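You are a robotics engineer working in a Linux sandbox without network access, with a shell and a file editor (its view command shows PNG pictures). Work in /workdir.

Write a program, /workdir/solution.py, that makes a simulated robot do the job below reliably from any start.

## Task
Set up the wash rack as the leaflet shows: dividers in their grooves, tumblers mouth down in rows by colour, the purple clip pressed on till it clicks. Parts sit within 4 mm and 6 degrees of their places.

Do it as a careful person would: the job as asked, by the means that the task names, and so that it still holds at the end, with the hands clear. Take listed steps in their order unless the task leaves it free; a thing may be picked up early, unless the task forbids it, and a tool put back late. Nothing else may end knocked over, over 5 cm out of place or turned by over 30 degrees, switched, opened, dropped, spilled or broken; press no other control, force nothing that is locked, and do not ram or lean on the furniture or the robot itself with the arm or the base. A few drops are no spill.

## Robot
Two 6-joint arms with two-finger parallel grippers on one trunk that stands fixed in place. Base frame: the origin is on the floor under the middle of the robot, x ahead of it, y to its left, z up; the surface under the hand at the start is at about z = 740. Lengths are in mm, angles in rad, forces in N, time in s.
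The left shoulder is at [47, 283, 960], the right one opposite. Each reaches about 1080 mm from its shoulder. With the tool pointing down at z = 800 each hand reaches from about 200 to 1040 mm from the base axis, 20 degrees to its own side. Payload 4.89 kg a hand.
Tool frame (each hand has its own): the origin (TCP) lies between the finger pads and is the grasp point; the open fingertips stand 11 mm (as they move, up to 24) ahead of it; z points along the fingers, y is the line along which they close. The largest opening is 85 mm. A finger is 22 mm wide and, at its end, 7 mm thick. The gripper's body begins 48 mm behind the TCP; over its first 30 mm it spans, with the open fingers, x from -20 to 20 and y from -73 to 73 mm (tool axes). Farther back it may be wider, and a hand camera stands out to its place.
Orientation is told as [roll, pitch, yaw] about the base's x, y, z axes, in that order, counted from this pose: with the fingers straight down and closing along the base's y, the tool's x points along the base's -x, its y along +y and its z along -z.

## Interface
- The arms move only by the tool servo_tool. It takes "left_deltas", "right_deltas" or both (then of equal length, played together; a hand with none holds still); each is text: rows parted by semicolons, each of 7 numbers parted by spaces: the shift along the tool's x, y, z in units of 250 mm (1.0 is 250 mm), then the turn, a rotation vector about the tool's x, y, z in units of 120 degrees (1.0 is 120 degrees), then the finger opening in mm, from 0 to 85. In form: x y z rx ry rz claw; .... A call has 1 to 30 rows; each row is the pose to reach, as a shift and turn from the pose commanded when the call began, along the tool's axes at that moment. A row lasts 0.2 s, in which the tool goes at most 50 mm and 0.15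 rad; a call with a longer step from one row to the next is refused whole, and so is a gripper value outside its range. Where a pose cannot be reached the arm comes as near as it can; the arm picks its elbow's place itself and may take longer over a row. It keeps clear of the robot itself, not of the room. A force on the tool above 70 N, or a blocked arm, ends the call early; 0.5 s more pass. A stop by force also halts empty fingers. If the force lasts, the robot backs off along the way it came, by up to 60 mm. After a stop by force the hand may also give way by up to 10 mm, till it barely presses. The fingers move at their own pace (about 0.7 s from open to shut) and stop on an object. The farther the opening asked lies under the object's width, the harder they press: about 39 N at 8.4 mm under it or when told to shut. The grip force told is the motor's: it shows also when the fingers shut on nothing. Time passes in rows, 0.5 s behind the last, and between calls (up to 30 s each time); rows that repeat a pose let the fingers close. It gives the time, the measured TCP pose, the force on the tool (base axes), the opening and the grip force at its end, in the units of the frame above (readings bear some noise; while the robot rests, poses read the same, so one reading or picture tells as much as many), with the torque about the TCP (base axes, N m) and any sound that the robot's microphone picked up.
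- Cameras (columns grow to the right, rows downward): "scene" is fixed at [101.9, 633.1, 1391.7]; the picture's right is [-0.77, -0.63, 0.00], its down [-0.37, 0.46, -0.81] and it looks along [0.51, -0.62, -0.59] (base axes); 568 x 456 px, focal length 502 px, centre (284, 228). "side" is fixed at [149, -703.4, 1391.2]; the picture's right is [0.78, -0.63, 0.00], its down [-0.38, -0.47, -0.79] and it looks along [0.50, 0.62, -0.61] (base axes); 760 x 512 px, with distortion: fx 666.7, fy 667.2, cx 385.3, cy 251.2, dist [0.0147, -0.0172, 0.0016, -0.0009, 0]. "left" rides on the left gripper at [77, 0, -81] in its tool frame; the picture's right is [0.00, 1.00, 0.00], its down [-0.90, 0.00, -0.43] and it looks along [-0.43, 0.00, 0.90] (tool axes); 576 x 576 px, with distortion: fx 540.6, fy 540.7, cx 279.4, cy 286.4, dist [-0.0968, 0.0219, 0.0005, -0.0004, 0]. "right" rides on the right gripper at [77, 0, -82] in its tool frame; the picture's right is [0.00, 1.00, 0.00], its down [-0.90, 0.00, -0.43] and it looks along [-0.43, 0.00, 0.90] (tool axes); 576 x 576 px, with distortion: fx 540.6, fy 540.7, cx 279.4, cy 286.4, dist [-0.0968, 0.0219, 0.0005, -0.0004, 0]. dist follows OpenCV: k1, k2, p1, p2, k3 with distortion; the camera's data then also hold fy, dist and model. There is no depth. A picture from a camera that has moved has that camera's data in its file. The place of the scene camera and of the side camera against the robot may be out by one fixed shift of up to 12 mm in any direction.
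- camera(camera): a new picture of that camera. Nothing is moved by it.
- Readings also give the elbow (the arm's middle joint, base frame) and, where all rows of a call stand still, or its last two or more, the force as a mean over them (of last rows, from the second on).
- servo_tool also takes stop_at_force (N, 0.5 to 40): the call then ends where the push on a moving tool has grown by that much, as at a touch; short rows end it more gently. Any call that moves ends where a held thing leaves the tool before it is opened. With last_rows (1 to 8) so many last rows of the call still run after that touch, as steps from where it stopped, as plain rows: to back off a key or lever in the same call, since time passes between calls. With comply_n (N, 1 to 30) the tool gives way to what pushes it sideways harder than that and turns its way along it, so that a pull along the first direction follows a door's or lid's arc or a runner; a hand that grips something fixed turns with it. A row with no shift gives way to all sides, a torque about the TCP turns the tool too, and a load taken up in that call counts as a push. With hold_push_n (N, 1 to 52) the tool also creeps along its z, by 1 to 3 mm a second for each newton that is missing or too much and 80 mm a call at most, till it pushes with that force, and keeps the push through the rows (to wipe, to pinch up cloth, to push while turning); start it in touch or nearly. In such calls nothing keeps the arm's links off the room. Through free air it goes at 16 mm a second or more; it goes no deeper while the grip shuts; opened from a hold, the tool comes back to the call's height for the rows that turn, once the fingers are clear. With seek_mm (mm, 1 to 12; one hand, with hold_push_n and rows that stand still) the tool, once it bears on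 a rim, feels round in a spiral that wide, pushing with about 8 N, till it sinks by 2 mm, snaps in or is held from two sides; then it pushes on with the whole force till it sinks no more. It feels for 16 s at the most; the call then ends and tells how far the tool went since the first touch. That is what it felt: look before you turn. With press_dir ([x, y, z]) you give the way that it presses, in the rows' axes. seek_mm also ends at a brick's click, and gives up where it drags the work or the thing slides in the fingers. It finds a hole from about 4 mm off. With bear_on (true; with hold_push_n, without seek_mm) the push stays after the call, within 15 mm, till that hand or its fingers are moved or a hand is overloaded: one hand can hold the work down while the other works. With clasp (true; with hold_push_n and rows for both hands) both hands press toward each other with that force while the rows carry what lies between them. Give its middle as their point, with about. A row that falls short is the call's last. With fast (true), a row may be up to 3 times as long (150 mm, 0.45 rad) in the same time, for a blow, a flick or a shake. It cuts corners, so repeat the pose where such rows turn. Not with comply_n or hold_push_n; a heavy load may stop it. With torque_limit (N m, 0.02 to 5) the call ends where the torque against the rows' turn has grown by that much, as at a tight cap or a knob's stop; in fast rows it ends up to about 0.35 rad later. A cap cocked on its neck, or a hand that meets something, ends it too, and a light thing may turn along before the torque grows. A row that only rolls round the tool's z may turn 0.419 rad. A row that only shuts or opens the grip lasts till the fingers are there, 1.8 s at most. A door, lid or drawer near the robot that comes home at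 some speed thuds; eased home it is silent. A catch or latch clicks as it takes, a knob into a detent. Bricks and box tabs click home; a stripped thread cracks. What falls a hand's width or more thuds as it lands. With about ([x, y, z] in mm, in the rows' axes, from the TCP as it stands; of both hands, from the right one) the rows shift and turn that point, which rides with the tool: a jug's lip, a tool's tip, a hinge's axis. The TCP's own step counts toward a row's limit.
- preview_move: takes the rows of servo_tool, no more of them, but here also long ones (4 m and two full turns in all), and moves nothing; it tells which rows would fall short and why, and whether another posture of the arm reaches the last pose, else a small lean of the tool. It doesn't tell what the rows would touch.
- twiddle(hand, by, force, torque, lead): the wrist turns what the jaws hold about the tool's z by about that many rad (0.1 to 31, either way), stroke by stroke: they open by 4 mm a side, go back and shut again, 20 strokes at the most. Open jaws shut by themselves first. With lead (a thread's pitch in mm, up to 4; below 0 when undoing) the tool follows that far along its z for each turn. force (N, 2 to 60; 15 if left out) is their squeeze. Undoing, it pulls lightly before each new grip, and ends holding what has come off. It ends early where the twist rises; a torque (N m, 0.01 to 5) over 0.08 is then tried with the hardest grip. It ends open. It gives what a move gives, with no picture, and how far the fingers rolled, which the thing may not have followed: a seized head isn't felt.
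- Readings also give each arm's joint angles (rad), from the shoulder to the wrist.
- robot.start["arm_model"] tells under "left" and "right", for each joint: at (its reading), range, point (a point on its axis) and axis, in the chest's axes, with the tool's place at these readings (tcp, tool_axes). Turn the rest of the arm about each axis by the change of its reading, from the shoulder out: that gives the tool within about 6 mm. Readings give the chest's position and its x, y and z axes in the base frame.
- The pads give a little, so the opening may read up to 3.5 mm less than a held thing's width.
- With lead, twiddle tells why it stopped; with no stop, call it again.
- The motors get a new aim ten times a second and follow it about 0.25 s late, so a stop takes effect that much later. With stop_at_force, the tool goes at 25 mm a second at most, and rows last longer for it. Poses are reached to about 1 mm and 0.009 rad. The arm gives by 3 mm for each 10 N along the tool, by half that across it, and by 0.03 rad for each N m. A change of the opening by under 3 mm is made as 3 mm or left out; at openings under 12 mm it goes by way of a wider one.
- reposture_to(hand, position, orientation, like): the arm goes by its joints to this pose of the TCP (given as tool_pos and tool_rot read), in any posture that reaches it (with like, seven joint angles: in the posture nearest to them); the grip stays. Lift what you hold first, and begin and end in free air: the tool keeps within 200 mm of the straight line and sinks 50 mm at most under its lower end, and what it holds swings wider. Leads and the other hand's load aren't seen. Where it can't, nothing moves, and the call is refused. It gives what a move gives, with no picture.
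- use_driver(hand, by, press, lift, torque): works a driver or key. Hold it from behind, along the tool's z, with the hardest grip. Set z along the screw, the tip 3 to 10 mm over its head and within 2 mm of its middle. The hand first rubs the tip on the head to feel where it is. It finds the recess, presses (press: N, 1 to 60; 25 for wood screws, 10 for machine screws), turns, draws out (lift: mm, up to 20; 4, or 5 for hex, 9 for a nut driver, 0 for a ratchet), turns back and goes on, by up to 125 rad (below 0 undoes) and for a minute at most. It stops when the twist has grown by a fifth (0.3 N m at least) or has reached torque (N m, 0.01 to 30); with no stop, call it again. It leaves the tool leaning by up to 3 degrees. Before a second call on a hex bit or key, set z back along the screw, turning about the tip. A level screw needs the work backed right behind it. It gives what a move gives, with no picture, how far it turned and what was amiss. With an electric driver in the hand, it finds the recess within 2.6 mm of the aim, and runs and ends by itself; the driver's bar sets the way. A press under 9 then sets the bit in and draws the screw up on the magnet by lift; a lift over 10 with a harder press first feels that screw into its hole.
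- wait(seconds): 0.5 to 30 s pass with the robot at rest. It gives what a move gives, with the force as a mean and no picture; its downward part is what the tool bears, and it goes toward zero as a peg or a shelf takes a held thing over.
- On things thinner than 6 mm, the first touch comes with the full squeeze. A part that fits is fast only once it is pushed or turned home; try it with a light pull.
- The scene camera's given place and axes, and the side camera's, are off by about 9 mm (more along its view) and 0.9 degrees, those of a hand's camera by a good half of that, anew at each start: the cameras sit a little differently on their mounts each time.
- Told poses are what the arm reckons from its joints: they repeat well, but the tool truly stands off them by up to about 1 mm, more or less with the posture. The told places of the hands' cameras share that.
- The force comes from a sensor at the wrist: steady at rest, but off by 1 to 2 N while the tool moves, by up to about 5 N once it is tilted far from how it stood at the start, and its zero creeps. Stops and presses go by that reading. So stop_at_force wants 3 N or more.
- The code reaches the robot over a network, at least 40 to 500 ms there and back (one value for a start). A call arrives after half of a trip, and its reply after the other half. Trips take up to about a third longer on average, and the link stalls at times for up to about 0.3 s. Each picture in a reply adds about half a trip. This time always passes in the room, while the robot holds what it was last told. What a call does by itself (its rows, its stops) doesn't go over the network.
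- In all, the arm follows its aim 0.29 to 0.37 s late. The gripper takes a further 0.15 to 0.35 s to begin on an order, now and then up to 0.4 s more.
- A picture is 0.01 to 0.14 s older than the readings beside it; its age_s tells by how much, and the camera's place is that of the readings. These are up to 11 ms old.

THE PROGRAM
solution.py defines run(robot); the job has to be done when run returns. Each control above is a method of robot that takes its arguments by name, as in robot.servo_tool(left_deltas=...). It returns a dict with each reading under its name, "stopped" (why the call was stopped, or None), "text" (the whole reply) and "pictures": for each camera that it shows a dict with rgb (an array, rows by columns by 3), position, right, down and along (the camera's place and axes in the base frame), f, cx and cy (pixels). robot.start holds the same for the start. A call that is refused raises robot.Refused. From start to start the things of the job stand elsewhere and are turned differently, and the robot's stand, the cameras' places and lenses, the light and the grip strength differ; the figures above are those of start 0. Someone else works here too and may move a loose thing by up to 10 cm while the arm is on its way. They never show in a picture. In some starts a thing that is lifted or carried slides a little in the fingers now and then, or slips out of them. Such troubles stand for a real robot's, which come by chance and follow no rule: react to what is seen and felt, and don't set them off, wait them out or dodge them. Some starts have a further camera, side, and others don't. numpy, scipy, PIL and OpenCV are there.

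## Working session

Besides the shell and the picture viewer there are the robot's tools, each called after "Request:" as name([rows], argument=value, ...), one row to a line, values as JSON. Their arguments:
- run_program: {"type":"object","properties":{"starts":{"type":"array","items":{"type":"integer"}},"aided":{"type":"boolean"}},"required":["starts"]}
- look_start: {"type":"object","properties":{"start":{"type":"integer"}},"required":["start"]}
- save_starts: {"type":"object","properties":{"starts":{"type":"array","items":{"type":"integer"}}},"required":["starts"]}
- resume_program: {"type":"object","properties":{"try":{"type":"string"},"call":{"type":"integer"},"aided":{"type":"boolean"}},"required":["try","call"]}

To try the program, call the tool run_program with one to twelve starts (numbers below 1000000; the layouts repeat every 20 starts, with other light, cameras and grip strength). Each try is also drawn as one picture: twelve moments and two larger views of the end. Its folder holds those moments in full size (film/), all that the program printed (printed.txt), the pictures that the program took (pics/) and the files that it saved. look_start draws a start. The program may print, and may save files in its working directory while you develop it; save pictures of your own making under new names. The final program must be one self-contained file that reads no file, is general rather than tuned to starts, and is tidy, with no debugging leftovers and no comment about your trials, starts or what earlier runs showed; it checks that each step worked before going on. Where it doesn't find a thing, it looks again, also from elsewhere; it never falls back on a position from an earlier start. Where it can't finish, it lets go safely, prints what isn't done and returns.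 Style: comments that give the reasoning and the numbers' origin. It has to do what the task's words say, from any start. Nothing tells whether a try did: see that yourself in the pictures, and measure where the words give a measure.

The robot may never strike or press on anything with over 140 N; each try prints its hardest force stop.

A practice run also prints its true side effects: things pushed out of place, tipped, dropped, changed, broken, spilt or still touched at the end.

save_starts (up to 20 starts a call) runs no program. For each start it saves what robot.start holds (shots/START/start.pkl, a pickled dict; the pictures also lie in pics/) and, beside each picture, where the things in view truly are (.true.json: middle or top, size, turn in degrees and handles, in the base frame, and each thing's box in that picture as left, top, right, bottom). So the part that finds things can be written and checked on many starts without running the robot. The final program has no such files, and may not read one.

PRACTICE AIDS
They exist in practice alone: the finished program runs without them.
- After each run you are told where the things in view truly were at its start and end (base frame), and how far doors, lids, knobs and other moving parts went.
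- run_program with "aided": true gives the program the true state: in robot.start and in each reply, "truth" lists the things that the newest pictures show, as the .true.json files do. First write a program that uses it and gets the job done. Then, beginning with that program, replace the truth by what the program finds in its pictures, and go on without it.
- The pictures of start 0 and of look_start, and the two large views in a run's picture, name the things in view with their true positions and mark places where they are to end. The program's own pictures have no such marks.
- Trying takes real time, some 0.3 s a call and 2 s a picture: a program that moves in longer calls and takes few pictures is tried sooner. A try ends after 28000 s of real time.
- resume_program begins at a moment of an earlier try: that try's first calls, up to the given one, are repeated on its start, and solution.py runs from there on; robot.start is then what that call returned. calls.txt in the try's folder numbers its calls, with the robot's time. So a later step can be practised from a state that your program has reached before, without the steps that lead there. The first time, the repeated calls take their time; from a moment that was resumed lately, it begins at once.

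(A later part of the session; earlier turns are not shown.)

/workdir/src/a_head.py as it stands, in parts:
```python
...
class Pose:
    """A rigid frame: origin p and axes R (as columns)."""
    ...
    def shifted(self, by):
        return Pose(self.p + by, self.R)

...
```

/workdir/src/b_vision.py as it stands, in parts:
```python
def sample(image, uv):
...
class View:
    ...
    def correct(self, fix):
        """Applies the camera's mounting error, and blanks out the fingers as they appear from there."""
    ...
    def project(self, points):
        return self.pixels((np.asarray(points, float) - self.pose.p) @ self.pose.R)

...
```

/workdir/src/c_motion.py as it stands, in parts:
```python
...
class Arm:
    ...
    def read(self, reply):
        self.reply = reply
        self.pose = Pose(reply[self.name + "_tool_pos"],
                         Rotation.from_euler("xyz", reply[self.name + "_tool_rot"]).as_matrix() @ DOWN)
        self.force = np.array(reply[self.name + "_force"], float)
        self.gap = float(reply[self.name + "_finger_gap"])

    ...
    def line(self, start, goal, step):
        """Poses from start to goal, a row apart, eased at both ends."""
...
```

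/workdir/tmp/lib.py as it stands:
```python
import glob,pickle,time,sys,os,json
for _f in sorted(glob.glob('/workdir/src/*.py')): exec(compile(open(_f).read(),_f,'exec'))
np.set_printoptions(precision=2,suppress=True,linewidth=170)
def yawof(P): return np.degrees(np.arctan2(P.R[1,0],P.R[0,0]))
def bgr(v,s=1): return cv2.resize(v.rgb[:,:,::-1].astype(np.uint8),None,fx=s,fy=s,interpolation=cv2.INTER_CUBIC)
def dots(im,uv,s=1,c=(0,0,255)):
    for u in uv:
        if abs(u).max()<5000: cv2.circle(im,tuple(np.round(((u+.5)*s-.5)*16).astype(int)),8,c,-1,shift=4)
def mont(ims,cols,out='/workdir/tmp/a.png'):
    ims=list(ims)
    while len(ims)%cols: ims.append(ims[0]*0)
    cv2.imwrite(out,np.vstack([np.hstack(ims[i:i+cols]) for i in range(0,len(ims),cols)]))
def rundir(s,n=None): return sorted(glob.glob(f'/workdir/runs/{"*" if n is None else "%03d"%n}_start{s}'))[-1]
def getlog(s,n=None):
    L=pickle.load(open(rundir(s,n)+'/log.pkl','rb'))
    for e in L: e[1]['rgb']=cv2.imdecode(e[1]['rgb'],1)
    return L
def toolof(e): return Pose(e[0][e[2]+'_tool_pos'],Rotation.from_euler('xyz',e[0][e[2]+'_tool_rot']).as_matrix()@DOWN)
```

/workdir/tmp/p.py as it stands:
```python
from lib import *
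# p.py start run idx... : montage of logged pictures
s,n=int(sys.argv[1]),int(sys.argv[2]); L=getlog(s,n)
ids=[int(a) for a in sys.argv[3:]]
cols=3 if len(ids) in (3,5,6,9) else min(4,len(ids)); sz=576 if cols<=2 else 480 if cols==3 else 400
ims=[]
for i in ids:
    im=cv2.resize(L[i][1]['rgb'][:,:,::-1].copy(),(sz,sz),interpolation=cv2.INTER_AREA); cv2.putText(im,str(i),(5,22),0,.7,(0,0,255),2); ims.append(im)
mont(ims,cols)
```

View /workdir/runs/010_start0/film.png

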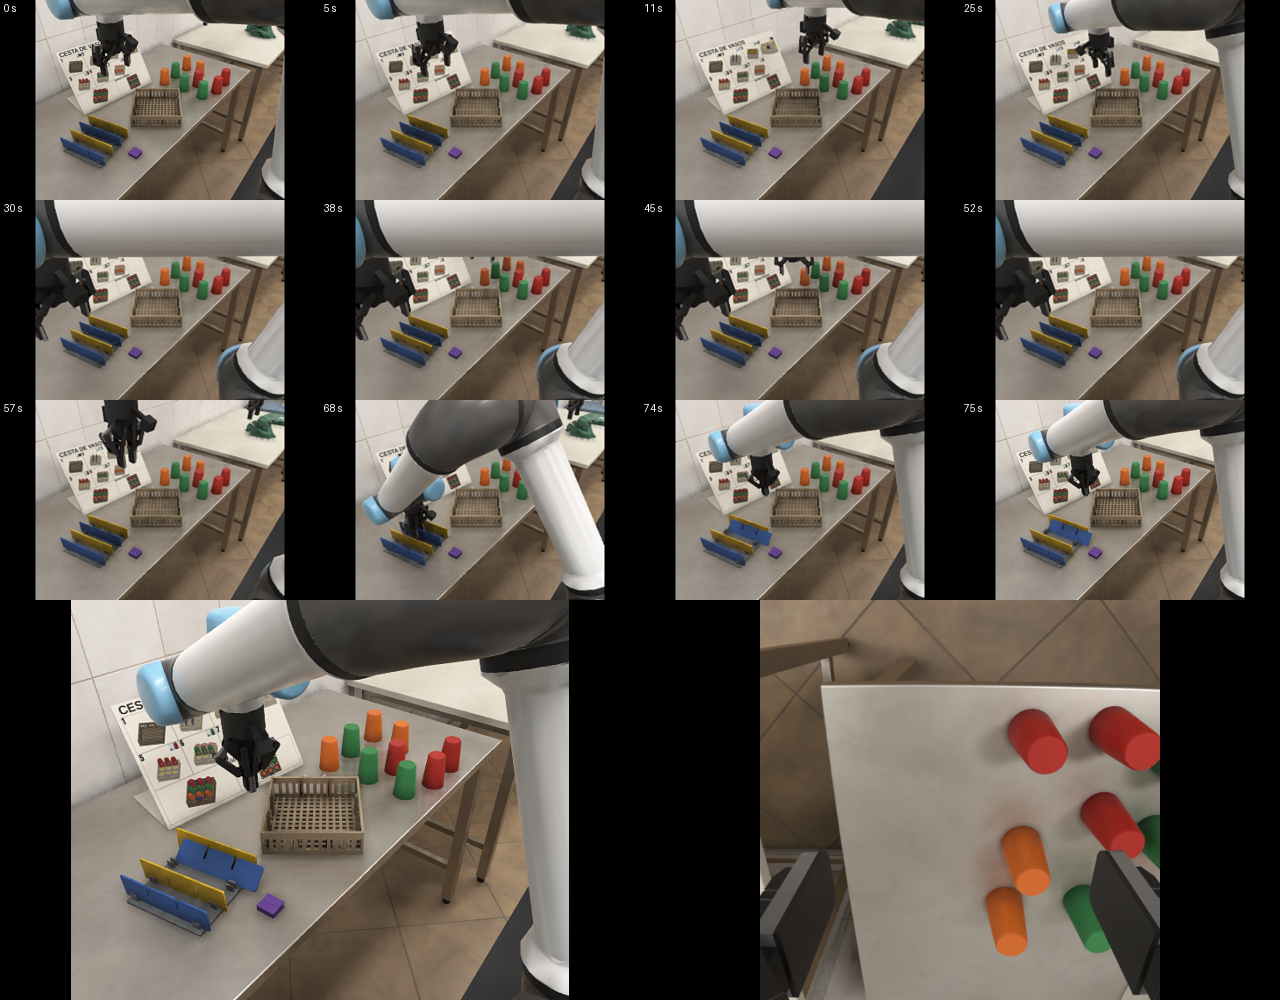

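Request:
run_program(starts=[1,2,3,4])

```text
start 1: the program ran to its end; ended at 243 s after 153 calls; force stops 0; side effects: none; picture: runs/011_start1/film.png
truly, at the start (base frame, mm): 
truly, at the end (base frame, mm): 
Traceback (most recent call last):
  File "solution.py", line 1097, in run
    try: _run(spy)
         ~~~~^^^^^
  File "solution.py", line 1065, in run
    job.set_clip()
    ~~~~~~~~~~~~^^
  File "solution.py", line 1019, in set_clip
    arm.move(press.shifted(40 * EZ))
    ~~~~~~~~^^^^^^^^^^^^^^^^^^^^^^^^
  File "solution.py", line 715, in move
    raise Trouble(f"{self.name} hand fell short of its goal")
<run_path>.Trouble: left hand fell short of its goal

start 2: the program ran to its end; ended at 275 s after 127 calls; force stops 0; side effects: none; picture: runs/011_start2/film.png
truly, at the start (base frame, mm): 
truly, at the end (base frame, mm): 
Traceback (most recent call last):
  File "solution.py", line 1097, in run
    try: _run(spy)
         ~~~~^^^^^
  File "solution.py", line 1065, in run
    job.set_clip()
    ~~~~~~~~~~~~^^
  File "solution.py", line 977, in set_clip
    cost, (grasp, turned, _) = min(options, key=lambda option: option[0])
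                               ~~~^^^^^^^^^^^^^^^^^^^^^^^^^^^^^^^^^^^^^^^
ValueError: min() iterable argument is empty

start 3: the program ran to its end; ended at 105 s after 62 calls; force stops 0; side effects: none; picture: runs/011_start3/film.png
truly, at the start (base frame, mm): 
truly, at the end (base frame, mm): 
Traceback (most recent call last):
  File "solution.py", line 1097, in run
    try: _run(spy)
         ~~~~^^^^^
  File "solution.py", line 1064, in run
    job.set_divider(colour, slot)
    ~~~~~~~~~~~~~~~^^^^^^^^^^^^^^
  File "solution.py", line 934, in set_divider
    held = self.take(arm, part, pose, grasp, 35)
  File "solution.py", line 901, in take
    arm.move(target.shifted(30 * EZ), step=12)
    ~~~~~~~~^^^^^^^^^^^^^^^^^^^^^^^^^^^^^^^^^^
  File "solution.py", line 713, in move
    raise Trouble(f"{self.name} hand: {stopped}")
<run_path>.Trouble: left hand: stopped in row 5 (left hand): the held thing left the tool; the commanded pose is now the measured one

start 4: the program ran to its end; ended at 432 s after 264 calls; force stops 0; side effects: tr green2 is still touched; picture: runs/011_start4/film.png
truly, at the start (base frame, mm): 
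truly, at the end (base frame, mm): 
Traceback (most recent call last):
  File "solution.py", line 1097, in run
    try: _run(spy)
         ~~~~^^^^^
  File "solution.py", line 1069, in run
    job.set_tumbler(colour, Pose((x - 1.3 * (x > 0 and y == 0), y, RACK_FLOOR)))
    ~~~~~~~~~~~~~~~^^^^^^^^^^^^^^^^^^^^^^^^^^^^^^^^^^^^^^^^^^^^^^^^^^^^^^^^^^^^^
  File "solution.py", line 1042, in set_tumbler
    held = self.take(arm, part, pose2, grasp, 32)
  File "solution.py", line 901, in take
    arm.move(target.shifted(30 * EZ), step=12)
    ~~~~~~~~^^^^^^^^^^^^^^^^^^^^^^^^^^^^^^^^^^
  File "solution.py", line 713, in move
    raise Trouble(f"{self.name} hand: {stopped}")
<run_path>.Trouble: right hand: stopped in row 5 (right hand): the held thing left the tool; the commanded pose is now the measured one
```

```bash
cd /workdir; for s in 1 2 3 4; do echo == $s; grep -E "#|\['" runs/011_start$s/trace.txt | grep -v "# tumblers" | sed -E 's/np.float64//g; s/array//g' | cut -c1-260; done
```

```text
== 1
   # rack [709.53   9.41 737.16] 0.945
   # cal left [-0.89 -2.86 -6.26 -5.98  7.28 -3.35] [711.23  12.4  739.11]
   # nubs [ 0.21 -0.01  2.39  0.53]
   # cal right [ 0.51 -7.07  2.36 -1.58  4.15 -1.31] [712.27  11.22 738.39]
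   # divider [713.75 381.07 746.65] 0.8491228070175438
   # see_rack [711.29  11.34 739.11] -118.04804702633827 0.9420289855072463
   # seat True [ 0.16 -0.04 51.84]
   # see_rack [711.21  11.7  739.11] -118.03725302716894 0.9452054794520548
   # placed [  0.  -34.5   5.7] 0.0
   # divider [763.41 294.58 746.69] 0.8771929824561403
   # see_rack [711.31  10.99 739.11] -118.05958254329275 0.9117647058823529
   # seat False [ 0.41 -0.34  0.38]
   # see_rack [711.16  11.21 739.11] -118.09910387338937 0.9375
   # placed [ 1.21 34.98  6.56] 0.819047619047619
   # divider [738.61 337.77 746.77] 0.9473684210526315
   # see_rack [711.28  11.23 739.11] -118.13518491233653 0.9140625
   # seat True [-0.2   0.57 53.86]
   # see_rack [711.27  11.29 739.11] -118.09491978018062 0.9571428571428572
   # placed [-35.3   -0.93   5.89] 0.12121212121212122
   # divider [788.7  251.28 746.75] 0.9228070175438596
   # see_rack [711.26  11.14 739.11] -118.11284421748692 0.937007874015748
   # seat True [ 0.47 -0.84 60.84]
   # see_rack [711.07  11.2  739.11] -118.11842650796302 0.927536231884058
   # placed [34.5  0.   5.7] 0.0
   # clip [(([583. , 231.3, 745.8]), ([0.11, 0.99, 0.  ]), (0.76)), (([582.6, 230.7, 745.8]), ([-0.16, -0.99,  0.  ]), (0.61)), (([581.7, 232.1, 745.8]), ([ 0.98, -0.19,  0.  ]), (0.45)), (([580.9, 231. , 745.8]), ([-0.99,  0.16,  0.  ]), (0.35))]
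   # plan 7.449272888831906 [-0.06 -0.5  -0.87] [-0.41 -0.76 -0.5 ]
   # clip again [0.3  1.5  1.55] 0.847457627118644
   # see_rack [710.87  11.12 739.11] -118.08939317638458 0.9440559440559441
   # in hand [-0.15  0.23  0.69] [-0.13 -0.68  0.09] 0.7888888888888889
   # rack close [0. 0. 0.] 0.0
   # seat True [ 0.77  0.14 25.78]
152 241.9 servo l [661.5, -82.8, 843.4] [0.0, 0.0, -0.49] F [-7.2, 4.8, 29.3] gap 0.0 13.9 {'stop_at_force': 38} ['heard: snap']
   # pressed [ 0.54 -0.41  0.09]
== 2
   # rack [655.21 -56.08 740.64] 0.695
   # cal left [ 3.02  1.19 -0.91  9.49  5.06 -8.9 ] [655.59 -48.77 738.86]
   # nubs [-0.62  0.09  0.45  0.51]
   # cal right [ 0.78  4.14  8.29 -2.27  3.08  2.26] [653.66 -55.33 740.04]
   # divider [713.97 191.64 746.38] 0.8590604026845637
   # see_rack [653.39 -55.44 738.86] -11.49136828563038 0.7985074626865671
   # seat True [0.31 0.27 0.82]
   # see_rack [653.44 -55.02 738.86] -11.491257041305877 0.8581081081081081
   # placed [ -0.91 -34.1    7.54] 0.8518518518518519
   # divider [687.88 288.35 746.48] 0.8456375838926175
   # see_rack [653.3  -55.26 738.86] -11.503736181991686 0.7727272727272727
   # seat True [ 0.1  -0.28 54.12]
   # see_rack [653.08 -55.38 738.86] -11.454189033600017 0.7891156462585034
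   # placed [ 4.28 31.82  6.46] 0.946236559139785
   # divider [700.47 240.05 746.48] 1.0
   # see_rack [653.39 -55.43 738.86] -11.5432487520171 0.968503937007874
   # seat True [-0.07 -0.26  1.02]
   # see_rack [653.61 -55.4  738.86] -11.501135679814855 0.8243243243243243
   # placed [-34.76   0.2    7.72] 0.9210526315789473
   # divider [727.22 143.29 746.24] 1.0
   # see_rack [653.21 -55.24 738.86] -11.538768853084092 0.9318181818181818
   # seat True [ 0.17 -0.4   0.58]
   # see_rack [653.28 -55.37 738.86] -11.47863755257341 0.8378378378378378
   # placed [34.95  0.83  6.58] 0.8709677419354839
   # clip [(([525.2, 185.4, 756.9]), ([ 0.,  0., -1.]), (0.74)), (([525.2, 185.4, 756.9]), ([-0., -0., -1.]), (0.74)), (([525.5, 185.6, 756.9]), ([0., 0., 1.]), (0.73)), (([525.5, 185.6, 756.9]), ([0., 0., 1.]), (0.73))]
   # turn None []
== 3
   # rack [760.4   47.87 738.44] 0.9919678714859438
   # cal left [ -1.31   0.28 -12.02  -0.09   4.14   5.06] [758.42  48.22 738.71]
   # nubs [2.35 0.05 0.07 0.42]
   # cal right [-0.39 -2.39  1.29 12.07  0.59 -5.82] [760.74  49.19 739.02]
   # divider [741.42 287.32 746.33] 0.887719298245614
   # see_rack [759.2   48.27 738.71] 36.51490567772564 0.9769230769230769
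   # seat True [-0.48 -0.39 54.62]
   # see_rack [759.84  48.27 738.71] 36.53538620407771 0.9
   # placed [ -0.56 -34.96   5.99] 0.78
   # divider [738.17 387.35 746.33] 0.8466666666666667
62 104.6 servo l [738.0, 387.3, 825.3] [0.0, 0.0, 0.03] F [0.1, -0.5, -0.4] gap 0.0 31.8  ['stopped in row 5 (left hand): the held thing left the tool; the commanded pose is now the measured one']
== 4
   # rack [749.87  48.37 739.42] 0.985
   # cal left [ 2.36 -2.94 -1.85  1.91 -2.44  0.01] [749.61  46.34 739.67]
   # nubs [0.42 0.01 2.02 0.48]
   # cal right [ 1.89 -3.04 -0.68  0.76  1.64 -2.95] [749.69  47.16 738.8 ]
   # divider [783.26 350.51 747.21] 0.8590604026845637
   # see_rack [749.95  46.87 739.67] -130.33174449682878 0.8928571428571429
   # seat True [ 0.85  0.47 51.94]
   # see_rack [749.86  47.31 739.67] -130.33999301623163 0.9393939393939394
   # placed [  0.54 -35.82   6.94] 0.8355263157894737
   # divider [772.07 449.7  747.32] 0.8590604026845637
   # see_rack [749.98  46.97 739.67] -130.31346233007602 0.9197080291970803
   # seat True [0.22 0.23 5.05]
   # see_rack [749.96  47.36 739.67] -130.3514093371621 0.9272727272727272
   # placed [ 1.01 34.37  7.3 ] 0.7777777777777778
   # divider [776.81 400.31 747.26] 1.0
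   # see_rack [749.67  47.07 739.67] -130.36446980549238 0.9552238805970149
   # seat False [0.48 0.4  0.79]
   # see_rack [749.93  47.3  739.67] -130.34661526382948 0.9079754601226994
   # placed [-33.7   -1.29   8.49] 0.9538461538461539
   # divider [789.08 300.88 747.15] 0.9530201342281879
   # see_rack [749.94  47.12 739.67] -130.33361779794086 0.9541984732824428
   # seat False [0.02 0.05 0.79]
   # see_rack [749.84  47.52 739.67] -130.38362476244234 0.9316770186335404
   # placed [34.53 -0.03  5.7 ] 0.9619047619047619
   # clip [(([613.4, 386.3, 746.4]), ([-0.97,  0.25,  0.  ]), (0.88)), (([614.1, 386.4, 746.4]), ([ 0.97, -0.25,  0.  ]), (0.54)), (([614.8, 385. , 746.4]), ([0.21, 0.98, 0.  ]), (0.39)), (([612.9, 386.8, 746.4]), ([-0.12, -0.99,  0.  ]), (0.37))]
   # plan 4.131050864789751 [ 0.68 -0.18 -0.71] [ 0.46  0.54 -0.71]
   # clip again [-1.87  0.7   1.42] 0.8352272727272727
   # see_rack [750.07  47.39 739.67] -130.38375693482246 0.9685534591194969
   # in hand [3.08 0.18 0.55] [ 0.24  6.45 -0.16] 0.616822429906542
   # rack close [ 0.67 -0.98  0.  ] 0.6376811594202898
   # seat True [-0.02  0.3  22.47]
   # pressed [  0.31   0.95 -15.77]
   # see_rack [749.95  47.44 739.67] -130.38953754063215 0.9585492227979274
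   # placed [106.   0.  62.] 0.0
   # plan 0.9397010479534756 [ 0.  0. -1.] [ 0.  0. -1.]
   # tumbler again [-1.9   0.9   1.05] 0.9924242424242424
   # see_rack [749.89  46.86 738.8 ] -130.21675033971698 0.9365079365079365
   # in hand [ 0.71 -0.14 -0.75] [ 0.05  0.58 -0.  ] 0.9052631578947369
   # seat True [-0.41 -0.62  0.8 ]
   # see_rack [749.9   46.42 738.8 ] -130.21195651758796 0.9259259259259259
   # placed [-67.77 -69.71   5.7 ] 1.0
   # plan 1.2362889261857675 [ 0.17 -0.04 -0.98] [ 0.17 -0.03 -0.98]
   # tumbler again [-1.45  0.69  1.01] 0.8787878787878788
   # see_rack [749.68  46.86 738.8 ] -130.1804492523536 0.9658119658119658
   # in hand [ 0.89 -0.41  4.78] [-0.1   0.42  0.04] 0.92
   # seat True [ 0.41 -1.06  1.47]
   # see_rack [749.77  46.91 738.8 ] -130.2473048322588 0.9133333333333333
   # placed [-69.72   0.83   5.7 ] 0.975
   # plan 1.2617866836519749 [ 0.15 -0.09 -0.98] [ 0.17 -0.03 -0.98]
   # tumbler again [-1.88  0.12  0.97] 0.9848484848484849
   # see_rack [749.73  47.04 738.8 ] -130.19821933919627 0.9391304347826087
   # in hand [ 0.53 -0.32 -1.22] [-0.17  1.48  0.07] 0.8762886597938144
   # seat True [-0.35  0.33  1.73]
   # see_rack [749.96  46.72 738.8 ] -130.20611701883854 0.9338235294117647
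   # placed [-71.49  68.95   5.7 ] 0.9512195121951219
   # plan 0.9301630124915784 [ 0.  0. -1.] [ 0.  0. -1.]
   # tumbler again [0.27 0.81 0.83] 0.9090909090909091
   # see_rack [750.13  46.6  738.8 ] -130.19468348124084 0.904
   # in hand [ 0.56 -0.18 -1.8 ] [ 0.16 -0.23 -0.01] 0.946236559139785
   # seat True [0.12 0.42 1.73]
   # see_rack [749.81  46.64 738.8 ] -130.24434749447622 0.8962962962962963
   # placed [ -1.06 -69.45   5.7 ] 0.9024390243902439
   # plan 1.1038019813112938 [ 0.  0. -1.] [ 0.  0. -1.]
   # tumbler again [-2.04 -0.    0.68] 1.0
264 431.6 servo r [885.2, -258.2, 850.7] [0.002, 0.003, 0.002] F [-0.6, 0.2, 0.0] gap 34.7 0.1  ['stopped in row 5 (right hand): the held thing left the tool; the commanded pose is now the measured one']
```

View /workdir/runs/011_start4/film.png

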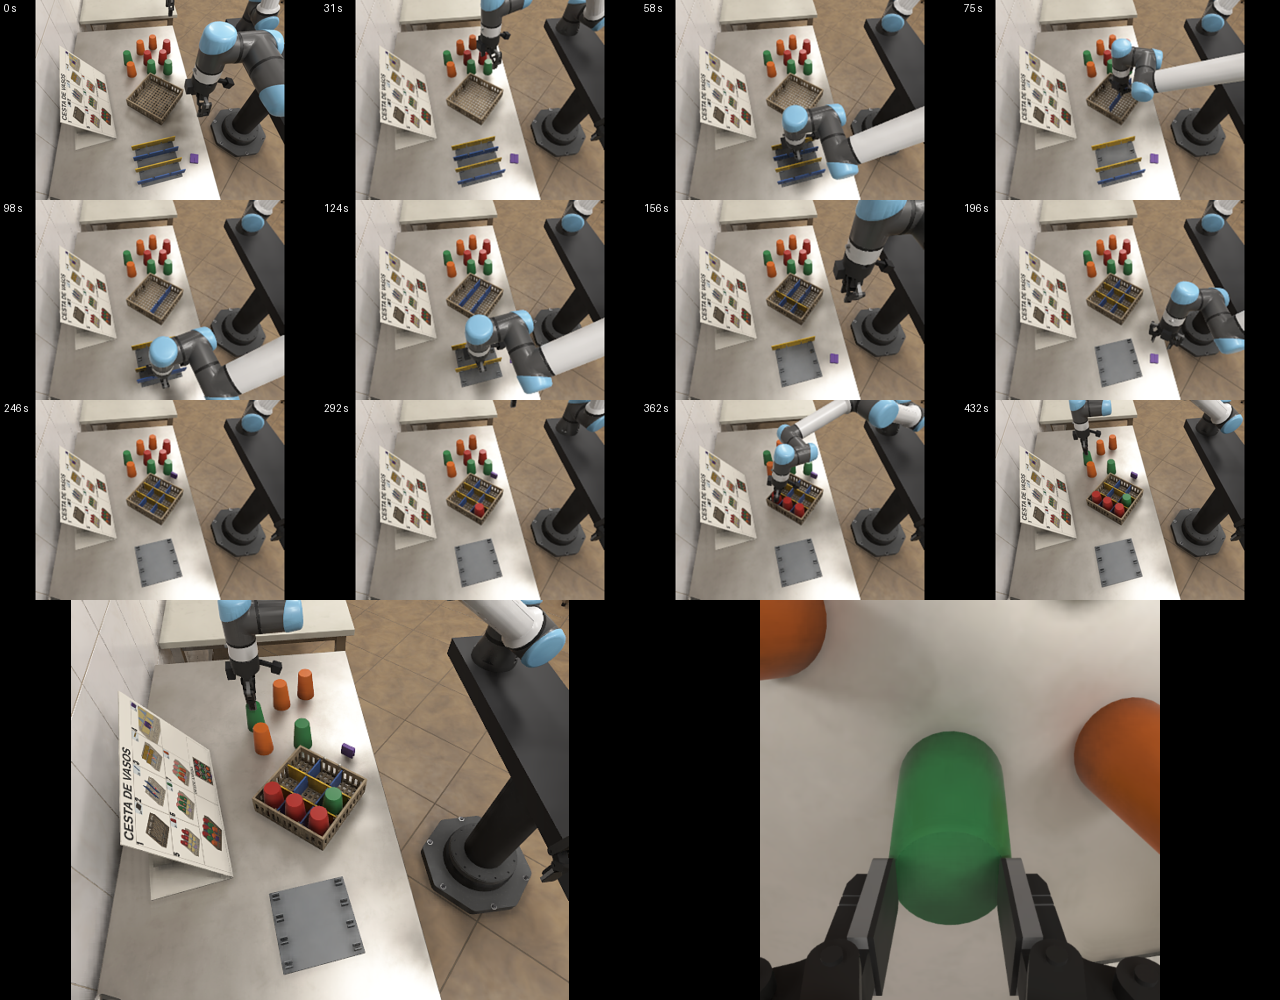

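```bash
cd /workdir; for s in 1 2 3 4; do echo == $s; grep -B4 "# seat" runs/011_start$s/trace.txt | grep -E "stop_at|PIC" | sed -E "s/the force on the tool changed by as much as was asked//; s/the commanded pose.*//" | cut -c1-200 | head -10; done; grep -A14 "# tumbler again" runs/011_start4/trace.txt | tail -8 | cut -c1-150;  grep -A9 "# divider" runs/011_start3/trace.txt | tail -8 | cut -c1-150
```

```text
== 1
46 PIC 17 left
47 74.9 servo l [681.1, 27.7, 845.9] [0.0, 0.0, 1.084] F [-0.1, -0.1, 0.0] gap 4.1 20.2 {'stop_at_force': 6} ["stopped in row 6 (left hand): ; 
70 PIC 23 left
71 112.7 servo l [742.0, -6.1, 795.0] [0.002, -0.012, 1.081] F [-1.9, 0.1, 5.9] gap 4.1 19.9 {'stop_at_force': 6} 
92 PIC 29 left
93 145.4 servo l [727.7, 42.2, 848.4] [-0.003, 0.0, -0.487] F [-0.6, -0.2, 0.7] gap 4.1 20.1 {'stop_at_force': 6} ["stopped in row 5 (left hand): ; 
116 PIC 35 left
117 178.1 servo l [695.6, -20.2, 854.7] [0.003, 0.002, -0.483] F [1.1, 0.5, 0.0] gap 4.1 20.2 {'stop_at_force': 6} ["stopped in row 4 (left hand): ; 
143 PIC 44 left
144 224.1 servo l [671.6, -64.1, 843.3] [-0.005, 1.049, 1.075] F [1.5, 2.8, 2.8] gap 40.1 23.6 {'stop_at_force': 8} ["stopped in row 5 (left hand): ; 
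== 2
48 PIC 17 left
49 107.6 servo l [646.7, -89.1, 794.8] [0.009, -0.005, -0.201] F [0.4, -0.1, 1.4] gap 3.9 30.2 {'stop_at_force': 6} ["stopped in row 18 (left hand): ; 
68 PIC 23 left
69 148.5 servo l [660.1, -21.8, 847.6] [0.002, 0.003, -0.204] F [0.2, 0.2, 0.8] gap 3.9 29.8 {'stop_at_force': 6} ["stopped in row 5 (left hand): ; 
92 PIC 29 left
93 198.8 servo l [619.5, -48.9, 794.7] [0.002, -0.002, -1.771] F [-0.2, -0.4, 0.9] gap 3.9 29.5 {'stop_at_force': 6} ["stopped in row 18 (left hand): ; 
116 PIC 35 left
117 250.7 servo l [687.3, -62.0, 794.7] [0.002, -0.003, -1.773] F [1.0, -0.3, 1.2] gap 3.9 29.6 {'stop_at_force': 6} ["stopped in row 17 (left hand): ; 
== 3
45 PIC 17 left
46 79.4 servo l [779.2, 20.0, 848.5] [0.002, 0.004, 0.64] F [0.2, -0.2, -0.4] gap 4.0 35.3 {'stop_at_force': 6} ["stopped in row 5 (left hand): ; 
== 4
46 PIC 17 left
47 74.7 servo l [724.1, 69.2, 846.5] [0.004, 0.003, 0.869] F [-0.7, -0.3, -1.1] gap 3.9 20.9 {'stop_at_force': 6} ["stopped in row 6 (left hand): ; 
69 PIC 23 left
70 110.3 servo l [776.9, 25.5, 799.8] [-0.002, 0.002, 0.862] F [-0.4, -0.3, 0.8] gap 3.9 20.8 {'stop_at_force': 6} ["stopped in row 17 (left hand): ; 
93 PIC 29 left
94 146.7 servo l [772.3, 73.6, 795.6] [0.007, 0.0, -0.71] F [-1.0, 0.0, 4.1] gap 3.9 20.8 {'stop_at_force': 6} 
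115 PIC 35 left
116 180.0 servo l [727.2, 21.3, 795.4] [-0.005, -0.007, -0.707] F [-0.6, -2.1, 3.7] gap 3.9 20.8 {'stop_at_force': 6} 
141 PIC 44 left
142 223.0 servo l [668.7, -47.4, 843.3] [0.009, 0.677, -2.28] F [0.0, 0.0, 0.6] gap 40.0 24.8 {'stop_at_force': 8} ["stopped in row 6 (left hand): ; 
264 431.6 servo r [885.2, -258.2, 850.7] [0.002, 0.003, 0.002] F [-0.6, 0.2, 0.0] gap 34.7 0.1  ['stopped in row 5 (right hand): the held thing left t
Traceback (most recent call last):
  File "solution.py", line 1097, in run
    try: _run(spy)
         ~~~~^^^^^
  File "solution.py", line 1069, in run
    job.set_tumbler(colour, Pose((x - 1.3 * (x > 0 and y == 0), y, RACK_FLOOR)))
    ~~~~~~~~~~~~~~~^^^^^^^^^^^^^^^^^^^^^^^^^^^^^^^^^^^^^^^^^^^^^^^^^^^^^^^^^^^^^
56 95.6 servo l [738.0, 387.9, 831.5] [0.0, 0.002, 0.03] F [-0.1, 0.2, 0.5] gap 30.0 0.0  
57 96.8 servo l [737.8, 387.8, 830.4] [0.0, 0.002, 0.03] F [0.1, -0.1, 0.3] gap 30.0 0.1  
58 98.0 servo l [738.6, 386.6, 830.3] [-0.003, -0.007, 0.038] F [0.0, -0.3, 0.3] gap 30.0 0.0  
59 100.5 servo l [737.9, 387.4, 795.3] [0.0, 0.003, 0.039] F [-0.1, -0.4, 0.1] gap 30.0 0.0 {'stop_at_force': 5} 
60 102.5 servo l [737.9, 387.4, 795.3] [0.0, 0.003, 0.036] F [0.1, -0.4, 0.1] gap 4.0 36.0  
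61 PIC 21 left
62 104.6 servo l [738.0, 387.3, 825.3] [0.0, 0.0, 0.03] F [0.1, -0.5, -0.4] gap 0.0 31.8  ['stopped in row 5 (left hand): the held thing left the tool
Traceback (most recent call last):
```

```bash
cd /workdir/tmp; python p.py 1 11 14 15 16 17 18 21 23 24 27 29 33 35
```

```text
(no output)
```

View /workdir/tmp/a.png

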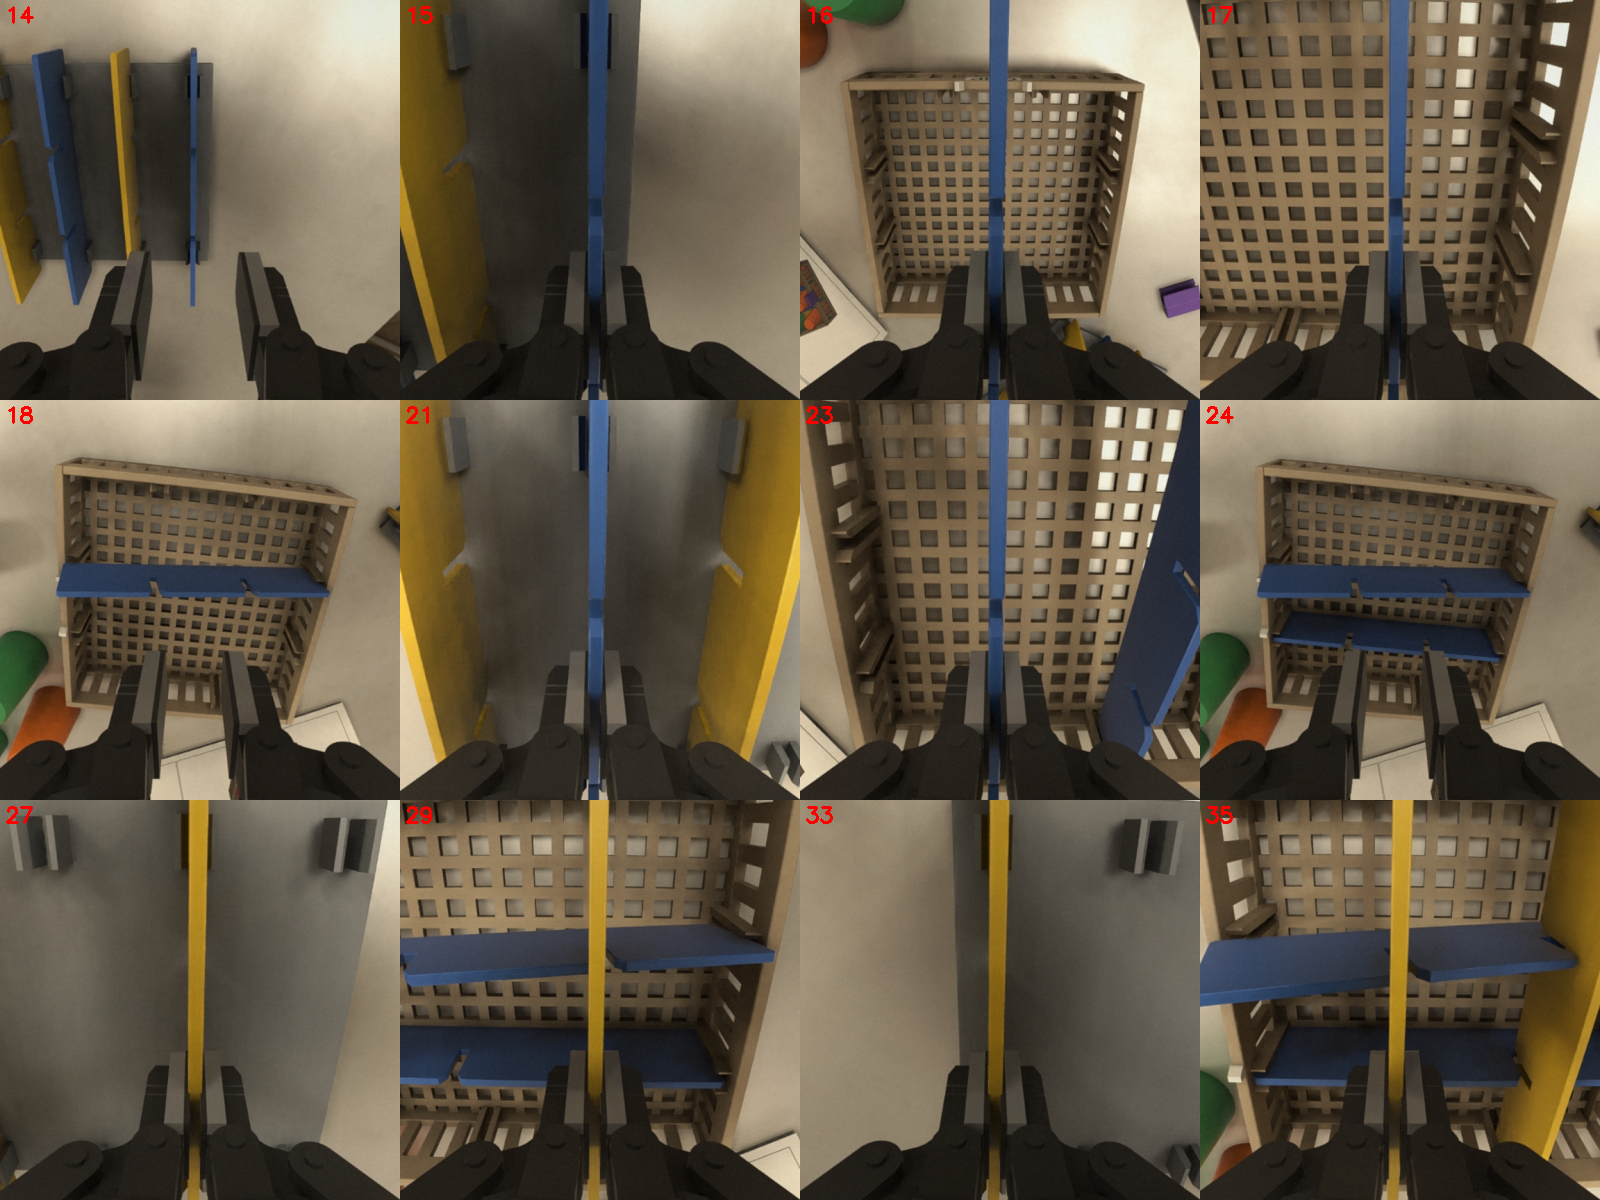

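```bash
cd /workdir/tmp; cat >> lib.py <<'E'
import re
def fixes(s,n):
    t=open(rundir(s,n)+'/trace.txt').read(); out={}
    for m in re.finditer(r'# cal (\w+) \[([^\]]*)\] \[([^\]]*)\]',t): out[m[1]]=(np.array(m[2].split(),float),np.array(m[3].split(),float))
    return out
class Run:
    def __init__(o,s,n):
        o.L=getlog(s,n); o.f=fixes(s,n); o.neutral={}
        for e in o.L:
            if e[2] not in o.neutral: o.neutral[e[2]]=View(e[1]).neutral
    def view(o,i):
        e=o.L[i]; fix=o.f[e[2]][0] if e[2] in o.f else np.zeros(6)
        v=View(e[1],o.neutral[e[2]],fix,e[0].get(e[2]+'_finger_gap'))
        if e[2] in('left','right'):
            v.told=v.told.shifted(toolof(e).p-v.tool.p); v.correct(fix)
        return v
def ortho(v,frame,xs,ys):
    g=np.dstack(np.meshgrid(xs,ys)+(np.zeros((len(ys),len(xs))),))
    return sample(v.rgb,v.project(frame(g)))[:,:,::-1].clip(0,255).astype(np.uint8).copy()
E
cat > t9.py <<'E'
from lib import *
rows=[]
for s,ids in ((1,(14,20,26)),(2,(14,20)),(4,(14,20,26))):
    R=Run(s,11)
    for i in ids:
        v=R.view(i); w=R.view(i+1)
        top=Pose(w.tool.p,w.tool.R); top.p[2]=R.f['left'][1][2]+58.5
        for q in (v,w):
            im=ortho(q,top,np.arange(-110,110,1/7),np.arange(-7,7,1/7))
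            for x in (-100.5,-34.5,0,34.5,100.5): cv2.line(im,(int((x+110)*7),0),(int((x+110)*7),20),(0,0,255))
            rows.append(im)
cv2.imwrite('a.png',np.vstack(rows))
E
python t9.py
```

```text
(no output)
```

View /workdir/tmp/a.png

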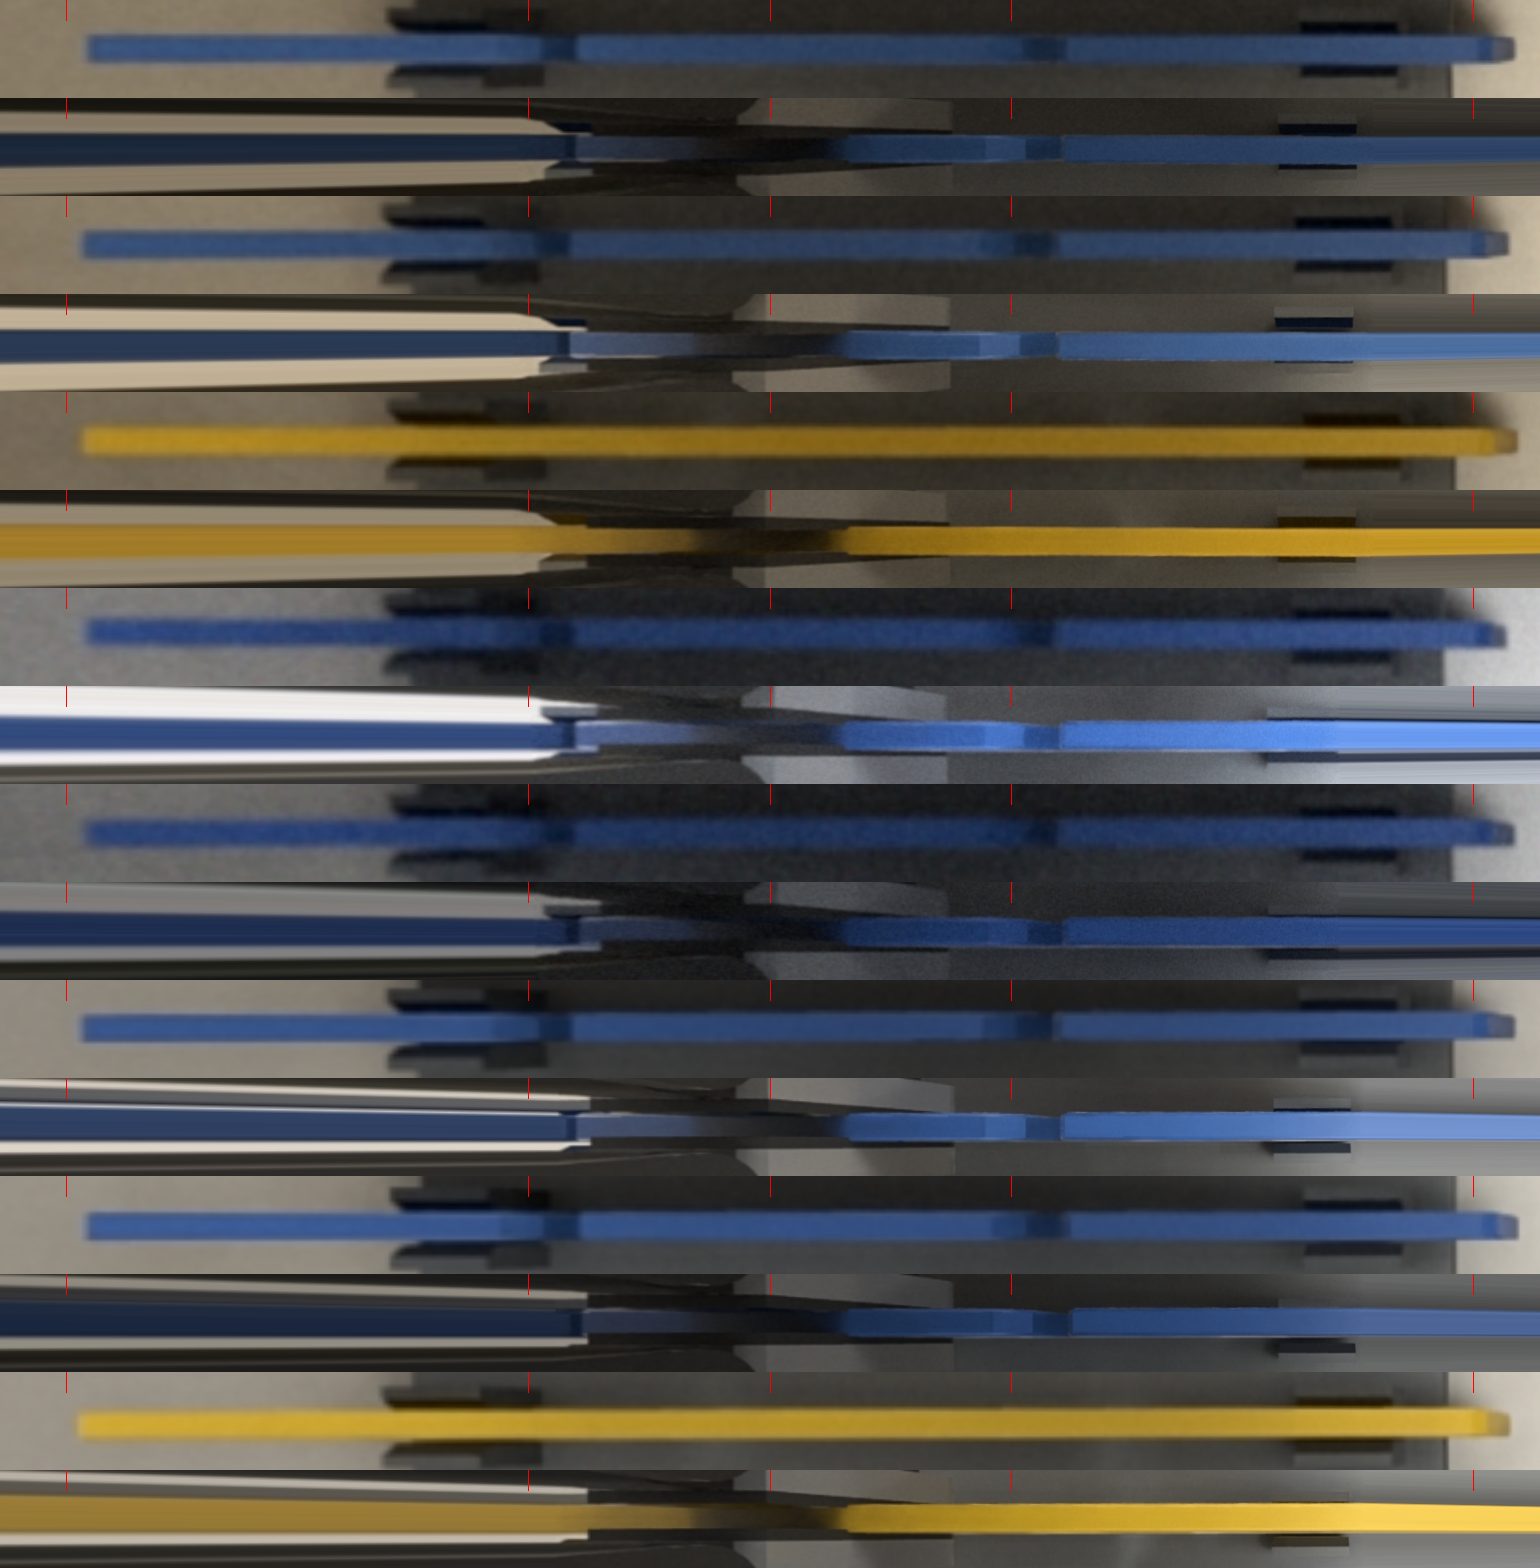

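```bash
cd /workdir/tmp; python p.py 1 11 38 39 40 41 43 44 45; cp a.png b.png; python p.py 4 11 38 39 40 41 43 44 45;  python -c "
import cv2,numpy as np
a,b=cv2.imread('b.png'),cv2.imread('a.png'); cv2.imwrite('a.png',np.vstack([a,b]))"
```

```text
(no output)
```

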